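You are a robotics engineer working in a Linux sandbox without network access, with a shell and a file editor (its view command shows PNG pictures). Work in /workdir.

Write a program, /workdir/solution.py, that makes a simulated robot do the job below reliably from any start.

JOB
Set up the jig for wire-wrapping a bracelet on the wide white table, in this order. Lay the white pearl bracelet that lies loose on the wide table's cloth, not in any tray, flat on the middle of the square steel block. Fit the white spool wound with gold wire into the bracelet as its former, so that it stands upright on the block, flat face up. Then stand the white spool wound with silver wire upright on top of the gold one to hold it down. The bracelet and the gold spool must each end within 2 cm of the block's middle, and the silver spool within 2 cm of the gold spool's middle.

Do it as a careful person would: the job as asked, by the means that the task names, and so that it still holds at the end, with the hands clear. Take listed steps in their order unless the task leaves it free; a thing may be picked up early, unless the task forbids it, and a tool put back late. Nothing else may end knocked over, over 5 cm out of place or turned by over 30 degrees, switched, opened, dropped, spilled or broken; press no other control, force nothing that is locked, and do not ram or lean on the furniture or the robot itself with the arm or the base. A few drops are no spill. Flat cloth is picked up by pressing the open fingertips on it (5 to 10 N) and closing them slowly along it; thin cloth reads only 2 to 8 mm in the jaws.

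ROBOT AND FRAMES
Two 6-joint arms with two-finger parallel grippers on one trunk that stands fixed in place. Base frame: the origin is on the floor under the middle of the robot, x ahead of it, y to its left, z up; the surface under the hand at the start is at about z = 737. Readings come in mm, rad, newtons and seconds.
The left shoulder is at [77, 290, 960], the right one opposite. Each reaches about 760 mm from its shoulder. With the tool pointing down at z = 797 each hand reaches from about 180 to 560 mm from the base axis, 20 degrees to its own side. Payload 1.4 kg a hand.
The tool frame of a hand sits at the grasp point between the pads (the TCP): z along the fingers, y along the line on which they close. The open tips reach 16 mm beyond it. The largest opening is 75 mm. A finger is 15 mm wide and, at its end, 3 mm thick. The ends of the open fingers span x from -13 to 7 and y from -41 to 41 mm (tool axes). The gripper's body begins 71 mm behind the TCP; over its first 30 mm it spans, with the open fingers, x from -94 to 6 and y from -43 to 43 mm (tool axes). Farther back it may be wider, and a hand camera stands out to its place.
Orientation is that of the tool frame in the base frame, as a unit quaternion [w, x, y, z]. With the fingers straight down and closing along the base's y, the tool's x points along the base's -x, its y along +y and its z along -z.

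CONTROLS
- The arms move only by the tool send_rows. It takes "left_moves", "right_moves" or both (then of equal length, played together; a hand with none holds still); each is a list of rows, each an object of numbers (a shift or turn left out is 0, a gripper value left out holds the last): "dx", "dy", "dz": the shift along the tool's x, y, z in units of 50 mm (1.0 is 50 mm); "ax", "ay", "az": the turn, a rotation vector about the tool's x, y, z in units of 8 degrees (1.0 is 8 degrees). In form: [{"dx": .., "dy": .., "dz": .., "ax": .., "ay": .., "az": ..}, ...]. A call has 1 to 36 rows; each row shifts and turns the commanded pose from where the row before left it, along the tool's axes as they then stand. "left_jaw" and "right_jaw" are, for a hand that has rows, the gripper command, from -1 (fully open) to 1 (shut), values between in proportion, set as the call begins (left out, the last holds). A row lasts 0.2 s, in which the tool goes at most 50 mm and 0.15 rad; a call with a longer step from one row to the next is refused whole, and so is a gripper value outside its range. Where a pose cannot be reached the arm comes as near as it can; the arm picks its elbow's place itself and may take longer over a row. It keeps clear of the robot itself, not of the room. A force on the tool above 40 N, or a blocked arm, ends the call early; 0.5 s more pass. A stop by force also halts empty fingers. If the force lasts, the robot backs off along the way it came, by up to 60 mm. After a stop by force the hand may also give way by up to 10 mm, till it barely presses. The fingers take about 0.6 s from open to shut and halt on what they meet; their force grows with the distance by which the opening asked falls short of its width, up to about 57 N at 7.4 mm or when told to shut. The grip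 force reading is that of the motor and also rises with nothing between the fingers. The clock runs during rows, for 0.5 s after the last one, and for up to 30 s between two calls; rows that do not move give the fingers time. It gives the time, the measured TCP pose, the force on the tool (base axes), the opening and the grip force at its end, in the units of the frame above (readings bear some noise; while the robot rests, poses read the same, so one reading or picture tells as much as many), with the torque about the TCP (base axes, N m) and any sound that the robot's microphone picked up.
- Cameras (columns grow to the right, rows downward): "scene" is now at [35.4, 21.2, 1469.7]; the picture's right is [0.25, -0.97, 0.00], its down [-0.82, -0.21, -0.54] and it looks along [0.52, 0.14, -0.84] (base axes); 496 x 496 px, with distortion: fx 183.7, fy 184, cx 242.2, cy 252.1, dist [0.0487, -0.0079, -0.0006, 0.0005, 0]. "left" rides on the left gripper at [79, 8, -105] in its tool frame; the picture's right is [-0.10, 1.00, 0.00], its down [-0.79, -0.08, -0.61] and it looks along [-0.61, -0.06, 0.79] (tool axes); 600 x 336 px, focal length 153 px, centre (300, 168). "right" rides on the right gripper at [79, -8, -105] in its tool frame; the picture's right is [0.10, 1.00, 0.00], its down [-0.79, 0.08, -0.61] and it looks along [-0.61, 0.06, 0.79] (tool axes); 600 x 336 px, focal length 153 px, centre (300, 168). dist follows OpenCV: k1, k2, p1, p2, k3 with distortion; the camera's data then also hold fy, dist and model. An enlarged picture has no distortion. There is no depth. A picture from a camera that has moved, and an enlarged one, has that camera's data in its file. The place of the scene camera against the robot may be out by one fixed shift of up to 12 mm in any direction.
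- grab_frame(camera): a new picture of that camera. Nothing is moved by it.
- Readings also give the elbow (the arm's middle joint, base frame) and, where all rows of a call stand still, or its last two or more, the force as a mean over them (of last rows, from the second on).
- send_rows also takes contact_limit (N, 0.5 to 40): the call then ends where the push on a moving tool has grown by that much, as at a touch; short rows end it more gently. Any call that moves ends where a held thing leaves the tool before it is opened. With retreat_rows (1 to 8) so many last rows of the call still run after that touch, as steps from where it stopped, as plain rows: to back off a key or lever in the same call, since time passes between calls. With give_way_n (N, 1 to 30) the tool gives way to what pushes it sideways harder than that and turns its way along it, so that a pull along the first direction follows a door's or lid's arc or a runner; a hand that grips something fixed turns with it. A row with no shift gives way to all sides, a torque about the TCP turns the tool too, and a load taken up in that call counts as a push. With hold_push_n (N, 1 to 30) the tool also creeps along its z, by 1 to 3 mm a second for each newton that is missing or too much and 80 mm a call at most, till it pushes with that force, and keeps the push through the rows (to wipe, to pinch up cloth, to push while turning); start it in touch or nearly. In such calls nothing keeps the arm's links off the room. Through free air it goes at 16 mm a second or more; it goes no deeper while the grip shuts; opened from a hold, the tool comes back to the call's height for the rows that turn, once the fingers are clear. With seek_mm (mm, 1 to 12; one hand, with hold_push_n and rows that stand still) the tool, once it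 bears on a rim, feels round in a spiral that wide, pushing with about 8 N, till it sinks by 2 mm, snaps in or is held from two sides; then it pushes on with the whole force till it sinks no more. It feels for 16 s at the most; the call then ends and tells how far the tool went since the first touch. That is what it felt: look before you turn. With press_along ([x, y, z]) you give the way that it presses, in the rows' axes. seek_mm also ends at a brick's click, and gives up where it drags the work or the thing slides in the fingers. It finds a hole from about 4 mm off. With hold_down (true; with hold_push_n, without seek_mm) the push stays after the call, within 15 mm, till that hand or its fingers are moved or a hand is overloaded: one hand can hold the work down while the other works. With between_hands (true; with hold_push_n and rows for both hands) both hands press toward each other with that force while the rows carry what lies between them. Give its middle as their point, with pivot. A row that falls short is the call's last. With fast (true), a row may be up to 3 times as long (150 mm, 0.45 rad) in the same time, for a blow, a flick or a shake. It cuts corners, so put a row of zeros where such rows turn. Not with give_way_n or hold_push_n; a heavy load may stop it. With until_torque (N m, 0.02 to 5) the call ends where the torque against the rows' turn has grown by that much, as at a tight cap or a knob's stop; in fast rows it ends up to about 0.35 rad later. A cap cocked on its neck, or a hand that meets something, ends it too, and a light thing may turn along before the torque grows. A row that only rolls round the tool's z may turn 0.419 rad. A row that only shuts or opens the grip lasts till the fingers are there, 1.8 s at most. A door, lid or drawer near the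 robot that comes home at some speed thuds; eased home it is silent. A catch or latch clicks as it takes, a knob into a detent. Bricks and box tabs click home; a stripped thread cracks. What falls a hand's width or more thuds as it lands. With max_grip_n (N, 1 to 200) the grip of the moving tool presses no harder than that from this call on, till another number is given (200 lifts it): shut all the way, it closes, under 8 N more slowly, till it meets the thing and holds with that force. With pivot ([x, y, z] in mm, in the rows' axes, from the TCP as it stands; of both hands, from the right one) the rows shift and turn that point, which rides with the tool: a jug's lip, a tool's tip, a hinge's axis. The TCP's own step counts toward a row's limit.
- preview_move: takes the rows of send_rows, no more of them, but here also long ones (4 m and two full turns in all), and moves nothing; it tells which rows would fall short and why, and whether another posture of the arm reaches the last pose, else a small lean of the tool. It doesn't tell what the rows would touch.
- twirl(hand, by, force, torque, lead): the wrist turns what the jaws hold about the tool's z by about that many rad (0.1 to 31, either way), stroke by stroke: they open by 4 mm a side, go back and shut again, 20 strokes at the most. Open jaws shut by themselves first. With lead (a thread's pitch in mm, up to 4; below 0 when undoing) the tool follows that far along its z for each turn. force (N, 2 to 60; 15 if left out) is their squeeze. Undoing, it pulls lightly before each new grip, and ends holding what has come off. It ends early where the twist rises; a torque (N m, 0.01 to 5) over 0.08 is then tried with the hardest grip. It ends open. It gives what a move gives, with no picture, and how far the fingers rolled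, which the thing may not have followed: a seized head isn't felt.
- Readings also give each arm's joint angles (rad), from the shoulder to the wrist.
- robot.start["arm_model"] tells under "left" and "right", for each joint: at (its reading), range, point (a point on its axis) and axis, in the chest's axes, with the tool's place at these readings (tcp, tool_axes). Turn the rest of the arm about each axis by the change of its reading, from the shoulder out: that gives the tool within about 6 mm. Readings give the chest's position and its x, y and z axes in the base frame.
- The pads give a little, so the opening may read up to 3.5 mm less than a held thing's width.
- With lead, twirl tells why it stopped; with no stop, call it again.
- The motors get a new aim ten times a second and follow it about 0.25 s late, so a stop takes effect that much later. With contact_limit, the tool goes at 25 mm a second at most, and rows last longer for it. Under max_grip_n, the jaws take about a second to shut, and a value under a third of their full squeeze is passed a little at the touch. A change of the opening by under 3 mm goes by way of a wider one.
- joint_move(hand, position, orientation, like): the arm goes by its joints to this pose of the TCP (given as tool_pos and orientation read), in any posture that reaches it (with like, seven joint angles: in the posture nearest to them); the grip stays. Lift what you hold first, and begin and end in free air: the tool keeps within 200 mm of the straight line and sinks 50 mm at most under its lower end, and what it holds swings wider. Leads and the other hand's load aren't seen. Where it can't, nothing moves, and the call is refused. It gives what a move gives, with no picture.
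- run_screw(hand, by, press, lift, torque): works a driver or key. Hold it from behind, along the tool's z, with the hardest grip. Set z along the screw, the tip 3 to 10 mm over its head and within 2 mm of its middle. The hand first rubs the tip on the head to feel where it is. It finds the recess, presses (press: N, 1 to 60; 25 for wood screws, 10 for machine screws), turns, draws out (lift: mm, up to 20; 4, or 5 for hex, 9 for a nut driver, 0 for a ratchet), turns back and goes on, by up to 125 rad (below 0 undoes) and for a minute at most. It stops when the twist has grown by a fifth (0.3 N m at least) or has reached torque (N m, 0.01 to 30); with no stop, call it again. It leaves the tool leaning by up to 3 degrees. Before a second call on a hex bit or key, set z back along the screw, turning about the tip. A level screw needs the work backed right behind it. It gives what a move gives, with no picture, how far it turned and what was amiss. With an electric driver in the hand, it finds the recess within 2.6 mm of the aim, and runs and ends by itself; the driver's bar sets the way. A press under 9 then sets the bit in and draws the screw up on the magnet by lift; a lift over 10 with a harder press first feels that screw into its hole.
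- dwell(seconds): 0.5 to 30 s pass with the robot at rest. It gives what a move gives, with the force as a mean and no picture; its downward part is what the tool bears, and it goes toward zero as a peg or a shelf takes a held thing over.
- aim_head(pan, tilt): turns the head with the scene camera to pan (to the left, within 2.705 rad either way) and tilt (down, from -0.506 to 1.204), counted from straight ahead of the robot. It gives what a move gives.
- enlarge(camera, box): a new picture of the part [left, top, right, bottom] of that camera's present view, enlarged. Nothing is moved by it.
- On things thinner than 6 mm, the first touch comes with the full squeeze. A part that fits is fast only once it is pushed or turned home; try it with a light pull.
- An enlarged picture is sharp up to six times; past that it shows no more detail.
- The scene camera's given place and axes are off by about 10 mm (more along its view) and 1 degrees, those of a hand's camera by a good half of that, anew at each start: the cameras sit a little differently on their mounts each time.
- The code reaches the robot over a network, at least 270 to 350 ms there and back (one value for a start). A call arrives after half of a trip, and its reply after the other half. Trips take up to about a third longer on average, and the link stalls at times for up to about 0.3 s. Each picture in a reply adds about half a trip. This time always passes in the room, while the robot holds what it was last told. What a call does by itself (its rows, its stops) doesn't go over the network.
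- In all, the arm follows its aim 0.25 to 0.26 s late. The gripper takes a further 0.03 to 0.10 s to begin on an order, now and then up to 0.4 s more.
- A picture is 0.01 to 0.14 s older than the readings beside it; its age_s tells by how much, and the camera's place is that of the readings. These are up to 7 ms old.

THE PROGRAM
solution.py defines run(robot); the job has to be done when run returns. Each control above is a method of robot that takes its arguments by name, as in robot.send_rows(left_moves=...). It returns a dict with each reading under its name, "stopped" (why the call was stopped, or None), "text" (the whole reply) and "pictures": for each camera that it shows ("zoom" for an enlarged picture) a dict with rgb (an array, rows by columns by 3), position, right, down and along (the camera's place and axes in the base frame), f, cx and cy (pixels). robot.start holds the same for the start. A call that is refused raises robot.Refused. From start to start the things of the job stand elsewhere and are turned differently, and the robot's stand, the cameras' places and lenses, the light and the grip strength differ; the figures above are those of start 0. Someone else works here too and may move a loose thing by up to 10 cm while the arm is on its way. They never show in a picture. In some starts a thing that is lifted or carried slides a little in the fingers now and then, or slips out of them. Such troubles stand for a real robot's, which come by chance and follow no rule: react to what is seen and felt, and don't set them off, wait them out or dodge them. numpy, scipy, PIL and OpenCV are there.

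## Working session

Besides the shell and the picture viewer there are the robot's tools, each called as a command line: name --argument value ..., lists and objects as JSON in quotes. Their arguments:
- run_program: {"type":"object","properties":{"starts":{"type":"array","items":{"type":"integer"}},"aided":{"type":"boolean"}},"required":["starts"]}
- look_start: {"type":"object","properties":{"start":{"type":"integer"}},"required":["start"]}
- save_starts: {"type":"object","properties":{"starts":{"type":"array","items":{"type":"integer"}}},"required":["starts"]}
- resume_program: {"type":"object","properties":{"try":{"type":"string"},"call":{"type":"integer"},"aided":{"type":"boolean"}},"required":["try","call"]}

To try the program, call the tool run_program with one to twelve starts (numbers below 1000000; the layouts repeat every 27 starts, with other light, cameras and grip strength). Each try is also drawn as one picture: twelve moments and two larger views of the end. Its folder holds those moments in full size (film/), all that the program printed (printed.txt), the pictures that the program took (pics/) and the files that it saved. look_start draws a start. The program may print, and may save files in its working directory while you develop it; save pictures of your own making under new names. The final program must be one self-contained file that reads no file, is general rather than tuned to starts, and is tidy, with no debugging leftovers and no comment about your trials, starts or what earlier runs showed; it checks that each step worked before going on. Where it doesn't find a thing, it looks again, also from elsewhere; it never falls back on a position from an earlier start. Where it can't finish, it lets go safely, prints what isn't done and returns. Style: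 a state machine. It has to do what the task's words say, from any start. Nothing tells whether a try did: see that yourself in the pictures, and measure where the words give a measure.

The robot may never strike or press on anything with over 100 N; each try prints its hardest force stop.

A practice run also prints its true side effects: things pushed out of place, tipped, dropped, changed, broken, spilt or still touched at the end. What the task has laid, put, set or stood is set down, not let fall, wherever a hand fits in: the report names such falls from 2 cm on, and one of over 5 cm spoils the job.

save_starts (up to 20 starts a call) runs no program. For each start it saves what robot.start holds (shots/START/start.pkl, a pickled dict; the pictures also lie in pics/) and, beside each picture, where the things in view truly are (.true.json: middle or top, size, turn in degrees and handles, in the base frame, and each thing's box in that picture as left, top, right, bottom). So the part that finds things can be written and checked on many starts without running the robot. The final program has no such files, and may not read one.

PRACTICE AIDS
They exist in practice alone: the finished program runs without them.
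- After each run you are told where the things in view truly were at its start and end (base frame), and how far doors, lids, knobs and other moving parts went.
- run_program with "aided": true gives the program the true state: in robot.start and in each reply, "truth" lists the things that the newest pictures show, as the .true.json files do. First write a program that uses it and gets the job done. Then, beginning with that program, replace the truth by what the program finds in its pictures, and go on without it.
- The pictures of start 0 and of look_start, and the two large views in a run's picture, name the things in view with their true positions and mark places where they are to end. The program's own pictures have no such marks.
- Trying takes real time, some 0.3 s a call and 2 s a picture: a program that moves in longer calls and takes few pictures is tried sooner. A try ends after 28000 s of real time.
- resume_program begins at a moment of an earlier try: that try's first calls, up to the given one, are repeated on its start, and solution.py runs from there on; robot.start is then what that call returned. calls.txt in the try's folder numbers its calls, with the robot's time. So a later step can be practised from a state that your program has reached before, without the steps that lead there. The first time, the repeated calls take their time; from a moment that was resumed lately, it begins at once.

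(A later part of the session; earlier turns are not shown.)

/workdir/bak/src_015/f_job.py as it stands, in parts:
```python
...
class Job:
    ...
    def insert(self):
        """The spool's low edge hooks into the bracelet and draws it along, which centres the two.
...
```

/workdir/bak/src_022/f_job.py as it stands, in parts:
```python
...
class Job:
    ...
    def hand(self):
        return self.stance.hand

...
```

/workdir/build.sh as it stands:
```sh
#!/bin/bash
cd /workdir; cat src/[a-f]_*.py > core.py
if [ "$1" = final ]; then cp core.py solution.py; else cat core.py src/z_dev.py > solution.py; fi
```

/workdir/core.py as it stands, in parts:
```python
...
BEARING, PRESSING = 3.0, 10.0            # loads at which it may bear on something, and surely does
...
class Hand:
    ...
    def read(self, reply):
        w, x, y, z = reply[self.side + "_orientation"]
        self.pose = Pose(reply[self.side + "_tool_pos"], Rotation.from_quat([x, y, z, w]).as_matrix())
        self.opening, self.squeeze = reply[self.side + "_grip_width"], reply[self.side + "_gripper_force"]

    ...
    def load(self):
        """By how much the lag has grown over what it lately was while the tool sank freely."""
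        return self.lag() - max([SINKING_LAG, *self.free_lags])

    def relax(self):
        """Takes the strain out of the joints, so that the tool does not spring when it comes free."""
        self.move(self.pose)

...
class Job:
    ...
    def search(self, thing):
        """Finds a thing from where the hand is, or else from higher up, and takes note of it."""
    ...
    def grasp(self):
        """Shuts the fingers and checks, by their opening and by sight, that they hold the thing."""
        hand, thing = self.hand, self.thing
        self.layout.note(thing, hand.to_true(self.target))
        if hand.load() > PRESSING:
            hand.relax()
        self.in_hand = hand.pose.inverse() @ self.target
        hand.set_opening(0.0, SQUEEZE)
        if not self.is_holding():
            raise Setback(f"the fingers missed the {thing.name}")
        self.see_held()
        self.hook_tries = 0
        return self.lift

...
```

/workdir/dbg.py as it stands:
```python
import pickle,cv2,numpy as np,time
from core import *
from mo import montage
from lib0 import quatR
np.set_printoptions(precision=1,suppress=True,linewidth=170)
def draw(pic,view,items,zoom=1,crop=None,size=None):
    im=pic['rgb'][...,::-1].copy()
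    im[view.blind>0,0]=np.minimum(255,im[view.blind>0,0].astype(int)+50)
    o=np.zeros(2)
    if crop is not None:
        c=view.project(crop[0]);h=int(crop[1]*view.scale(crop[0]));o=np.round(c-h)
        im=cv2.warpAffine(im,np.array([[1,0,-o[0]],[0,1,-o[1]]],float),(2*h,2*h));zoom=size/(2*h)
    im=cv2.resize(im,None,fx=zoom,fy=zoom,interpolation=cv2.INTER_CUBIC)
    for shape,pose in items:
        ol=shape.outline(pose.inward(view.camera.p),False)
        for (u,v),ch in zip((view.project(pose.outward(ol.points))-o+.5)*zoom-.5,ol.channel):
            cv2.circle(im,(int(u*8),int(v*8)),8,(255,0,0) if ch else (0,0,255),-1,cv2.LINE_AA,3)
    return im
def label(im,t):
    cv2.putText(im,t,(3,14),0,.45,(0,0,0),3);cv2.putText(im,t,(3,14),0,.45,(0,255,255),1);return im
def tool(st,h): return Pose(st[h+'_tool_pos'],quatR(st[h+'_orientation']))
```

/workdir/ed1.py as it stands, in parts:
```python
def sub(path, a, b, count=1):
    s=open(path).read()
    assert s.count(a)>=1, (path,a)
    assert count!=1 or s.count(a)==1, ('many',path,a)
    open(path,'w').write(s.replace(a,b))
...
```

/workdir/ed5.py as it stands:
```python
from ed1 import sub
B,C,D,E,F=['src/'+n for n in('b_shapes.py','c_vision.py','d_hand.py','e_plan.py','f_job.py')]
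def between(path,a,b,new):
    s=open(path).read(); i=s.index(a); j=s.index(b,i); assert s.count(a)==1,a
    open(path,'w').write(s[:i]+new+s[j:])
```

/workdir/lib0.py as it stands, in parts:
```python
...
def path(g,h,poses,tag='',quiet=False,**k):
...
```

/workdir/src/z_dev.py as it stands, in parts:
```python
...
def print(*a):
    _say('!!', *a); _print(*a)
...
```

```bash
cd /workdir; n=$(grep -n "^!! grasp" runs/032_start55/trace.txt | cut -d: -f1); sed -n "$((n-32)),$((n+12))p" runs/032_start55/trace.txt | cut -c1-200; echo; grep -v " mv " runs/032_start53/trace.txt | grep -E "^!!|scene|choose|search" | head -16 | cut -c1-210
```

```text
  scene gold spool [584.6 154.5]  q 0.00 other 0.40
  scene silver spool [465.4 147.1]  q 0.43 other 0.47
choose bracelet right tilt 34 swing -25 -33.0 spot None [array([571.8,  14.1]), array([ 527.7, -119.5]), array([584.6, 154.5]), array([465.4, 147.1])] [0. 0. 0.]
== approach bracelet
   11 mv r t15.1 p [ 518.3 -153.2  855.4] d [ 189.3  247.8 -144.3] lag [-3.7 -1.1  3.6] F [-1.7, -0.7, 0.4] w 74.8 0.1 span 392  
  search bracelet [ 546.2 -122.6  740.5] lean [-1.9  0.5] 12 Br0.39/1.0 Br0.39/1.0 Br0.39/1.0 Br0.39/1.0 mount [11.4  1.5 -8.2]
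== descend bracelet
   13 mv r t17.6 p [ 541.2 -153.7  801.1] d [ 23.3  -1.  -53.9] lag [2.1 0.8 7.9] F [1.0, 1.1, 1.3] w 26.6 0.1 span 383  
  track bracelet [ 544.9 -122.2  740.7] lean [-1.9  0.1] 14 Br0.44/1.0
   15 mv r t19.4 p [ 541.1 -153.9  800.9] d [-0.1 -0.5  0.7] lag [2.  0.7 7.7] F [0.5, 0.1, 2.8] w 26.6 0.1 span 384  
   16 mv r t21.5 p [ 537.  -155.3  781.3] d [ -4.1  -1.4 -19.6] lag [ 0.9 -0.6  5.1] F [-1.5, -0.8, 1.2] w 26.6 0.0 span 384  
   17 mv r t22.8 p [ 535.7 -154.4  778.2] d [-1.3  0.9 -3.1] lag [-1.  -1.3  3.1] F [-3.0, -1.8, 1.9] w 26.6 0.1 span 384  
   18 mv r t24.1 p [ 537.7 -153.4  778.5] d [2.  1.  0.3] lag [-1.  -1.1  3.5] F [-3.0, -0.9, 1.6] w 26.6 0.0 span 384  
   19 mv r t25.4 p [ 537.7 -153.4  778. ] d [ 0.   0.  -0.5] lag [-0.9 -0.9  4. ] F [-3.6, -0.9, 1.7] w 26.6 0.1 span 384  
  track bracelet [ 544.7 -121.2  741.1] lean [-1.8 -0. ] 20 Br0.43/1.0
   21 mv r t27.5 p [ 538.2 -153.   773.3] d [ 0.9  0.4 -4.3] lag [-0.6 -0.8  4.4] F [-2.1, -1.6, 1.3] w 26.6 0.1 span 384  
   22 mv r t28.7 p [ 538.4 -153.   771.8] d [ 0.2  0.  -1.5] lag [ 0.3 -1.   4.7] F [-1.2, -2.9, 2.1] w 26.6 0.2 span 384  
   23 mv r t30.0 p [ 538.2 -152.3  770.2] d [-0.2  0.7 -1.6] lag [ 1.  -0.4  4.4] F [-2.6, -0.9, 1.6] w 26.6 0.0 span 384  
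   24 mv r t31.3 p [ 538.4 -152.5  770.2] d [ 0.2 -0.2  0. ] lag [1.9 0.  5.7] F [-2.5, -0.7, 1.5] w 26.6 0.2 span 384  
   25 mv r t32.5 p [ 537.1 -153.3  767.3] d [-1.3 -0.8 -2.9] lag [ 1.6 -0.4  4.2] F [-3.8, -2.3, 1.8] w 26.6 0.0 span 384  
  track bracelet [ 544.7 -120.9  741.2] lean [-1.8 -0.1] 26 Br0.44/0.9
   27 mv r t34.6 p [ 535.7 -154.3  762.3] d [-1.  -1.2 -4.4] lag [-0.7 -1.3  4.7] F [-3.6, -1.0, 2.2] w 26.6 0.1 span 384  
   28 mv r t35.9 p [ 537.8 -152.9  761.9] d [ 2.1  1.4 -0.4] lag [-0.5 -1.2  6.1] F [-3.3, -1.3, 4.9] w 26.5 0.1 span 384  
   29 mv r t37.2 p [ 537.7 -152.6  761.8] d [-0.1  0.3 -0.1] lag [-0.3 -0.8  7.8] F [-4.4, -2.6, 4.3] w 26.5 0.0 span 384  
   30 mv r t38.5 p [ 538.1 -153.5  761.8] d [ 0.4 -0.9  0. ] lag [ 0.3 -1.4  9.5] F [-2.0, -0.4, 4.2] w 26.5 0.0 span 384  
   31 mv r t39.8 p [ 537.5 -152.4  761.5] d [-0.6  1.1 -0.3] lag [ 0.2 -0.8 10.9] F [-3.2, -0.4, 5.7] w 26.5 0.1 span 384  
   32 mv r t41.0 p [ 537.6 -152.6  761.3] d [ 0.1 -0.2 -0.2] lag [ 0.3 -0.4 12.2] F [-3.2, -1.3, 6.0] w 26.5 0.0 span 384  
   33 mv r t42.3 p [ 537.6 -152.8  761.3] d [ 0.  -0.2  0. ] lag [ 0.4 -0.3 13.5] F [-4.0, -1.0, 7.2] w 26.2 0.1 span 384  
   34 mv r t43.6 p [ 537.7 -153.3  761.7] d [ 0.1 -0.5  0.4] lag [ 0.7 -0.6 15.2] F [-3.4, -1.4, 7.8] w 26.2 0.1 span 384  
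  track bracelet [ 544.8 -121.1  740.5] lean [-1.9 -0.1] 35 Br0.42/0.9
== grasp bracelet
   36 mv r t45.7 p [ 542.2 -149.5  762. ] d [4.8 3.3 1.2] lag [0. 0. 0.] F [-0.7, -0.3, 0.1] w 17.2 0.0 span 385 stopped in row 1 (right hand): the force on the tool passed its limit at 40 N (the read
!! grasp: the right arm stopped: stopped in row 1 (right hand): the force on the tool passed its limit at 40 N (the readings are from after the stop); the commanded pose is now the measured one
== recover bracelet
   37 mv r t46.9 p [ 542.1 -149.7  762.1] d [-0.1 -0.2  0.1] lag [-0.1 -0.2  0.1] F [0.5, -0.6, 0.2] w 18.9 0.1 span 385  
   38 mv r t49.0 p [ 542.2 -150.   762. ] d [ 0.1 -0.3 -0.1] lag [ 0.  -0.5  0. ] F [0.3, -0.1, 0.1] w 25.8 0.0 span 385  
   39 mv r t51.4 p [ 539.5 -152.3  830.3] d [-2.7 -2.3 68.3] lag [ -2.7  -2.8 -10.2] F [3.0, 1.5, -3.4] w 25.8 0.1 span 397  
  search bracelet [ 545.7 -123.8  741.7] lean [-1.9  0.3] 40 Br0.11/1.0 Br0.09/1.0 Br0.12/1.0 Br0.09/1.0 Br0.10/1.0 mount [11.4  1.5 -8.2]
== revisit bracelet
== survey bracelet
   41 mv r t58.3 p [ 539.3 -151.7  864.1] d [ 0.3 -0.1 34.7] lag [ -2.9  -2.2 -10.9] F [0.9, 0.5, -1.9] w 25.8 0.1 span 407  
   42 mv r t61.1 p [ 328.4 -400.5  998. ] d [-210.9 -248.8  133.9] lag [-1.7 -0.6 -1.8] F [-1.6, -0.1, -1.1] w 25.8 0.0 span 482  
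  scene steel block [571.8  14.1]  q 0.71 other 0.25
  scene gold spool [584.6 154.4]  q 0.00 other 0.40
  scene silver spool [465.4 147.1]  q 0.43 other 0.47

  scene steel block [542.9 -23.5]  q 0.77 other 0.25
  scene bracelet [416.4 -61.3]  q 0.56 other 0.07
  scene gold spool [607.  161.6]  q 0.44 other 0.32
  scene silver spool [392.7  61. ]  q 0.50 other 0.59
choose bracelet right tilt -12 swing -114 -33.0 spot None [array([542.9, -23.5]), array([416.4, -61.3]), array([607. , 161.6]), array([392.7,  61. ])] [0. 0. 0.]
  search bracelet [414.2 -72.1 734.6] lean [-1.3  3. ] 12 Br0.56/1.0 Br0.56/1.0 Br0.56/1.0 Br0.08/1.0 mount [ 5.4 -1.7  4.7]
  search steel block [544.1 -31.1 735.1] lean [-0.8  1.7] 43 Bl0.66/0.7 Bl0.65/0.7 Bl0.56/0.7 Bl0.43/0.6 mount [ 5.4 -1.7  4.7]
!! carry: the steel block is out of reach with this grip
  scene steel block [542.9 -23.5]  q 0.77 other 0.26
  scene bracelet [414.9 -58.2]  q 0.58 other 0.08
  scene gold spool [607.  161.6]  q 0.44 other 0.32
  scene silver spool [392.7  61. ]  q 0.50 other 0.59
choose bracelet right tilt -20 swing -114 -33.0 spot None [array([542.4, -32.7]), array([414.4, -67.4]), array([606.4, 152.4]), array([392.1,  51.8])] [-0.5 -9.2  0. ]
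  search bracelet [412.4 -67.1 734.1] lean [-1.3  3.4] 69 Br0.63/1.0 Br0.63/1.0 Br0.63/1.0 Br0.63/1.0 mount [ 5.4 -1.7  4.7]
  search steel block [545.  -30.6 733.7] lean [-1.9  2.4] 102 Bl0.79/0.6 Bl0.75/0.6 Bl0.31/0.7 Bl0.67/0.5 mount [ 5.4 -1.7  4.7]
  scene gold spool [607.  161.6]  q 0.44 other 0.32
```

```bash
cd /workdir && python3 show.py 032_start55 2 0.9 2 3 26 35 >/dev/null; grep -E "calib" runs/032_start55/trace.txt; n=$(grep -n "^== grasp" runs/032_start55/trace.txt | sed -n 2p | cut -d: -f1); sed -n "$((n-10)),$((n+4))p" runs/032_start55/trace.txt | cut -c1-170; for r in runs/02[5-7]_* runs/032_*; do grep -B2 "^== grasp bracelet" $r/trace.txt | grep " mv " | sed -E 's/.*lag \[ *[-0-9.]+ +[-0-9.]+ +([-0-9.]+) *\] F \[[^,]*, [^,]*, ([^]]*)\].*/\1\/\2/' ; done | sort -n | tr '\n' ' '
```

```text
  calib left 0.77 [ 5.   6.2 -5.9] 1 Fi0.44/1.0 Fi0.42/1.0 Fi0.44/1.0 Fi0.77/1.0 Fi0.77/1.0
  calib right 0.83 [11.4  1.5 -8.2] 2 Fi0.83/1.0 Fi0.83/1.0 Fi0.83/1.0 Fi0.83/1.0 Fi0.83/1.0
  track bracelet [ 544.8 -120.6  741.2] lean [-1.8 -0.1] 64 Br0.42/0.9
   65 mv r t94.5 p [ 537.7 -152.7  762.8] d [ 0.4 -0.5 -6.3] lag [2.6 0.2 5.2] F [1.3, 0.0, 2.0] w 26.0 0.1 span 382  
   66 mv r t95.8 p [ 537.7 -153.   761.8] d [ 0.  -0.3 -1. ] lag [ 2.8 -0.1  6.7] F [-3.1, -1.6, 2.8] w 25.8 0.0 span 382  
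   67 mv r t97.1 p [ 537.7 -152.9  761.7] d [ 0.   0.1 -0.1] lag [ 3.1 -0.3  8.3] F [-2.2, -1.7, 3.0] w 25.8 0.0 span 382  
   68 mv r t98.3 p [ 537.7 -152.8  761.6] d [ 0.   0.1 -0.1] lag [ 3.3 -0.4  9.8] F [-3.4, -1.7, 3.8] w 25.8 0.1 span 382  
   69 mv r t99.6 p [ 537.6 -152.7  761.5] d [-0.1  0.1 -0.1] lag [ 3.5 -0.4 11.3] F [-4.1, -2.3, 4.9] w 25.8 0.1 span 382  
   70 mv r t100.9 p [ 537.6 -152.6  761.4] d [ 0.   0.1 -0.1] lag [ 3.6 -0.3 12.7] F [-3.9, -0.9, 6.2] w 25.8 0.0 span 382  
   71 mv r t102.1 p [ 537.6 -152.6  761.4] d [0. 0. 0.] lag [ 3.9 -0.2 14.1] F [-2.4, -1.9, 6.2] w 25.8 0.0 span 382  
   72 mv r t103.4 p [ 537.7 -152.3  761.4] d [0.1 0.3 0. ] lag [ 4.2  0.2 15.5] F [-3.9, -0.8, 7.8] w 25.7 0.0 span 382  
  track bracelet [ 544.6 -120.7  740.3] lean [-1.9 -0.1] 73 Br0.42/0.9
== grasp bracelet
   74 mv r t106.8 p [ 540.9 -150.4  761.4] d [3.6 1.9 0.8] lag [ 7.4  2.1 15.5] F [-3.9, -1.4, 5.3] w 7.9 16.6 span 382  
  held [ 7.  32.6 18.5] lean [0.2 0.1] 75 Br0.42/0.9 Br0.42/0.9 Br0.42/0.8 Br0.42/0.8
== lift bracelet
   76 mv r t109.9 p [ 528.7 -155.   774.4] d [-11.9  -5.   13.6] lag [ -4.8  -2.5 -11.4] F [1.5, -0.7, -3.1] w 5.9 22.7 span 385  
9.8/10.0 10.1/7.8 10.2/10.2 11./5.4 11./9.0 11.1/5.9 11.2/5.8 11.2/8.5 11.7/9.0 11.8/8.1 11.9/3.1 11.9/3.9 11.9/4.4 12./7.5 12.1/6.6 12.5/7.1 12.6/4.7 12.8/5.0 13.1/3.8 13.1/5.8 13.2/12.1 13.3/3.9 13.4/6.3 13.5/3.4 13.5/5.4 13.6/6.2 14./5.1 14.1/3.5 14.2/2.3 14.2/3.4 14.3/11.7 14.3/3.6 14.4/9.0 14.8/3.7 14.9/4.7 15./9.9 15.2/7.8 15.4/4.0 15.5/3.2 15.5/7.8 15.7/5.6 15.8/4.3 15.8/5.8 16./4.8 16.3/6.5 16.6/10.2 16.6/4.4 16.8/3.3 16.9/5.8 17.2/5.4 19.2/6.3 
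```

View /workdir/v/m.png

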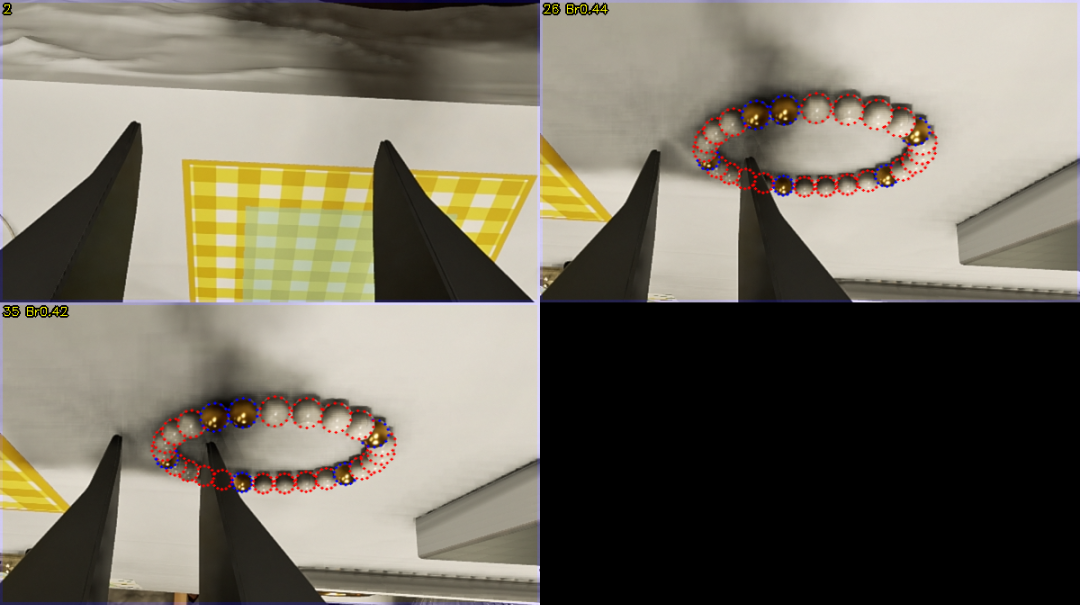

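```bash
cd /workdir && cat > /tmp/a.py <<'EOF'
import re,glob,numpy as np
for r in sorted(glob.glob('runs/02[5-9]_*')+glob.glob('runs/03*')):
    T=open(r+'/trace.txt').read().split('\n')
    for i,l in enumerate(T):
        if l.startswith('== grasp bracelet'):
            mv=[]; j=i+1
            while ' mv ' in T[j]: mv.append(T[j]); j+=1
            d=re.search(r' d \[([^\]]*)\]',mv[-1]).group(1).split(); d=np.array(d,float)
            w=re.search(r' w (\S+) (\S+)',mv[-1]).groups()
            k=i
            while ' mv ' not in T[k]: k-=1
            lag=re.search(r'lag \[([^\]]*)\]',T[k]).group(1).split()[-1]
            if len(mv)>1 or np.linalg.norm(d[:2])>2.5: print(r[5:],'RELAX' if len(mv)>1 else '     ',lag,'shift',d,w,T[j][:50])
EOF
python3 /tmp/a.py
```

```text
025_start18       13.1 shift [ 6.  -1.1  0.1] ('7.9', '38.0')   held [-5.  31.1 16. ] lean [ 0.8 -0.5] 38 Br0.49
025_start19       16.6 shift [ 8.7  0.4 -0.6] ('8.1', '30.8')   held [-3.4 31.1 16.2] lean [0.1 0.2] 37 Br0.50/0
025_start20       11. shift [ 1.4 -2.9 -0.1] ('8.0', '32.7')   held [ 5.5 32.6 19.2] lean [-0.1 -0.2] 42 Br0.46
025_start21       11.2 shift [ 8.3  1.9 -0.5] ('9.1', '23.3')   held [-3.  31.2 16.6] lean [ 0.4 -0. ] 35 Br0.50
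025_start22       14. shift [ 1.1  2.5 -0.3] ('8.2', '20.4')   held [-5.4 31.4 16.5] lean [0.4 0.4] 34 Br0.10/1
025_start23       12.5 shift [ 5.   1.5 -0.5] ('9.5', '16.7')   held [-4.7 31.2 17. ] lean [0.6 0.2] 38 Br0.50/0
025_start23       14.3 shift [ 9.6  7.4 -0.3] ('8.6', '28.3')   held [ -6.9 -31.3  18.3] lean [ 0.6 -0.6] 98 Br0
025_start24       11. shift [ 4.7  0.4 -0.4] ('8.4', '37.5')   held [ 0.7 31.7 16.3] lean [0.1 0.4] 36 Br0.54/0
025_start26       13.1 shift [ 2.8  1.2 -0.4] ('9.2', '23.5')   held [-4.4 31.7 17.6] lean [0.  0.1] 40 Br0.50/0
025_start26       10.1 shift [ 6.8  3.5 -1.1] ('10.2', '17.0')   held [-3.9 31.4 17.9] lean [-0. -0.] 99 Br0.51/0
026_start28       15. shift [10.7  3.   0.5] ('7.3', '41.7')   held [ 1.7 32.3 21.3] lean [ 1.1 -0.6] 39 Br0.23
026_start29       14.2 shift [ 5.6  3.  -0.2] ('8.5', '21.6')   held [ 0.4 31.2 16.1] lean [0.2 0.3] 37 Br0.49/0
026_start30       11.2 shift [ 5.8 -4.3 -0.6] ('7.9', '39.0')   held [ 6.1 32.6 18.3] lean [-0.2 -1. ] 36 Br0.46
026_start31       14.9 shift [ 9.   2.8 -0.5] ('8.0', '18.6')   held [-5.7 31.6 16.8] lean [ 0.3 -0.3] 39 Br0.12
026_start32       16.3 shift [ 3.1 -3.  -0.4] ('7.9', '37.8')   held [-2.6 31.3 14.9] lean [0.2 0.2] 35 Br0.48/0
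026_start34       12.1 shift [ 1.9  1.7 -0.3] ('8.2', '38.7')   held [ 2.4 32.4 19.8] lean [ 0.8 -0.3] 39 Br0.42
026_start35       16.6 shift [ 7.1  0.2 -0.1] ('8.3', '22.2')   held [-6.6 32.8 17.8] lean [-0.4 -0.8] 34 Br0.50
026_start36       13.2 shift [2.3 2.3 0.6] ('8.1', '22.8')   held [ 8.1 32.7 18.1] lean [ 0.  -0.2] 41 Br0.38
026_start37       16.9 shift [ 1.4 -2.1  0.4] ('6.6', '44.4')   held [ 0.7 32.  22.3] lean [ 0. -0.] 101 Br0.09/
027_start39       12.8 shift [10.3  2.7 -0.7] ('7.6', '42.7')   held [ 1.  30.8 17.6] lean [0.9 0.1] 36 Br0.44/0
027_start41       13.5 shift [ 4.6  2.4 -0. ] ('9.2', '18.9')   held [-1.2 31.7 16.1] lean [-0.1  0.6] 36 Br0.50
027_start43       11.9 shift [2.8 1.6 0.2] ('8.6', '19.2')   held [ 0.1 31.1 16.9] lean [-0.2  0.4] 39 Br0.49
027_start44       9.8 shift [ 3.7  1.4 -0.2] ('8.5', '24.8')   held [ 6.9 32.7 18.2] lean [ 0.2 -0.3] 38 Br0.46
027_start46       13.5 shift [ 4.7  2.3 -0.1] ('8.0', '39.4')   held [-3.  31.  15.3] lean [0.2 0.3] 38 Br0.47/0
027_start47       10.2 shift [ 4.  -8.  -0.6] ('8.2', '22.2')   held [-0.  32.4 23.4] lean [-0.2 -0.3] 39 Br0.21
027_start48       11.8 shift [ 6.5  1.8 -0.3] ('9.6', '20.8')   held [-0.9 31.4 17.1] lean [-0.1  0.5] 40 Br0.48
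027_start50       11.7 shift [ 4.   3.8 -0.2] ('8.3', '38.7')   held [ 6.9 32.3 18.2] lean [ 0.1 -0.3] 38 Br0.37
028_start0       17.3 shift [ 1.8  2.  -0.2] ('9.3', '34.3')   held [-2.  31.7 16.6] lean [-0.7  0.3] 35 Br0.52
028_start22       16.1 shift [ 2.9  3.7 -0.7] ('7.7', '36.0')   held [-5.2 31.1 16.9] lean [-0.1  0.6] 39 Br0.09
028_start39       14.4 shift [ 5.2  2.3 -0.4] ('7.8', '41.8')   held [ 1.2 30.8 16.9] lean [0.9 0.4] 34 Br0.46/0
028_start39       4.9 shift [ 2.6 -2.   0.6] ('11.2', '16.9')   held [-5.6 31.6 12.8] lean [  6.5 -22.3] 73 Br0.
028_start6       10.8 shift [ 4.1  3.  -0.1] ('9.3', '30.1')   held [-6.  31.5 18.8] lean [ 0.1 -0.8] 38 Br0.46
028_start6       15.6 shift [-1.6  2.4 -0.4] ('8.6', '21.4')   held [-6.3 31.9 17.4] lean [ 18.7 -14.8] 117 Br0
029_start0 RELAX 18.9 shift [1.7 0.1 0.5] ('9.0', '35.7')   held [-1.3 31.7 17. ] lean [-0.4  0.6] 39 Br0.50
029_start2       14. shift [ 2.4  2.5 -1. ] ('7.9', '19.5')   held [ 1.3 31.5 15.7] lean [-0.2  0.3] 37 Br0.50
029_start22       15.2 shift [ 2.7  3.9 -0.8] ('7.9', '25.8')   held [-5.5 31.4 16.8] lean [-0.1  0.3] 35 Br0.07
029_start39       15.5 shift [ 5.9  2.  -0.3] ('7.8', '41.5')   held [ 1.1 30.8 17.1] lean [0.7 0.2] 35 Br0.46/0
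029_start6       11.6 shift [ 2.5  1.4 -0.2] ('9.0', '18.0')   held [-6.2 31.1 17.7] lean [ 1.  -0.6] 39 Br0.05
030_start2       12.6 shift [ 2.3  1.9 -0.8] ('8.0', '19.3')   held [ 1.  31.5 15.9] lean [-0.1  0.6] 39 Br0.51
030_start22       13.5 shift [ 1.4  3.5 -0.8] ('8.3', '23.5')   held [-6.  31.7 16.7] lean [0.1 0.6] 36 Br0.09/0
030_start6       10.6 shift [ 5.5  2.8 -0.1] ('9.2', '20.1')   held [-5.7 31.1 17.7] lean [0.3 0.1] 36 Br0.06/1
031_start22 RELAX 16.5 shift [2.1 0.6 1.1] ('7.4', '19.3')   held [-5.2 31.5 18.6] lean [0.3 0.5] 38 Br0.10/0
031_start39       13.4 shift [15.4  4.2 -0.5] ('8.0', '21.1')   held [ 0.3 30.9 17.9] lean [ 0.3 -0.8] 34 Br0.43
031_start4       14.4 shift [ 3.   1.4 -0.6] ('8.0', '16.4')   held [-4.3 31.  16.2] lean [0.8 0.6] 36 Br0.43/0
032_start39       11.9 shift [2.5 0.7 0.1] ('7.4', '41.1')   held [ 1.2 30.9 16.6] lean [0.7 0.3] 36 Br0.44/0
032_start51       11.1 shift [ 5.2  1.1 -0.2] ('7.9', '36.6')   held [-1.4 31.9 16.5] lean [0.4 0.4] 37 Br0.52/0
032_start52       13.3 shift [ 4.2 -0.1 -0.4] ('9.1', '18.0')   held [-1.  31.2 16.7] lean [0.4 0.2] 38 Br0.50/0
032_start54       15.8 shift [ 7.1  4.4 -0.8] ('9.4', '19.7')   held [-0.4 31.1 16.4] lean [ 0.1 -0.1] 37 Br0.48
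032_start55       15.2 shift [4.8 3.3 1.2] ('17.2', '0.0') !! grasp: the right arm stopped: stopped in row 1 
032_start55       15.5 shift [3.6 1.9 0.8] ('7.9', '16.6')   held [ 7.  32.6 18.5] lean [0.2 0.1] 75 Br0.42/0
032_start56       14.1 shift [ 3.8  1.3 -0.8] ('8.3', '36.9')   held [-0.8 31.4 16.6] lean [-0.2  0. ] 38 Br0.50
032_start57       15.4 shift [ 3.   0.2 -0.8] ('8.1', '38.1')   held [ 5.7 32.3 18.7] lean [-0.2  0. ] 40 Br0.42
032_start58       19.2 shift [ 3.3  1.  -0.2] ('7.2', '41.2')   held [-4.8 31.3 15.7] lean [-0.3 -0.3] 38 Br0.31
032_start59       15.7 shift [ 3.2 -0.9 -0.4] ('7.9', '36.8')   held [-4.5 31.3 14.6] lean [0.3 0.5] 37 Br0.43/0
032_start61 RELAX 13.4 shift [ 0.1  0.2 -0.1] ('8.0', '31.6')   held [ 2.5 32.5 20. ] lean [ 1.1 -0.3] 40 Br0.39
032_start62 RELAX 14.4 shift [ 0.3 -0.2  0.1] ('8.5', '18.1')   held [-5.  33.1 18.8] lean [-0.1 -2.2] 35 Br0.51
```

```bash
cd /workdir && cat > /tmp/e.py <<'EOF'
import sys; sys.path.insert(0,'/workdir')
from ed5 import *
sub(F,'''        if hand.load() > PRESSING:
            hand.relax()
        self.in_hand''','''        if hand.load() > BEARING:   # a fingertip that presses on the table would stick as it shuts
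            hand.relax()
        self.in_hand''')
EOF
python3 /tmp/e.py; ./build.sh; awk 'length>110{print FILENAME": "FNR": "length}' core.py; cp -r src bak/src_033; python3 -c "import solution"
```

```text
(no output)
```

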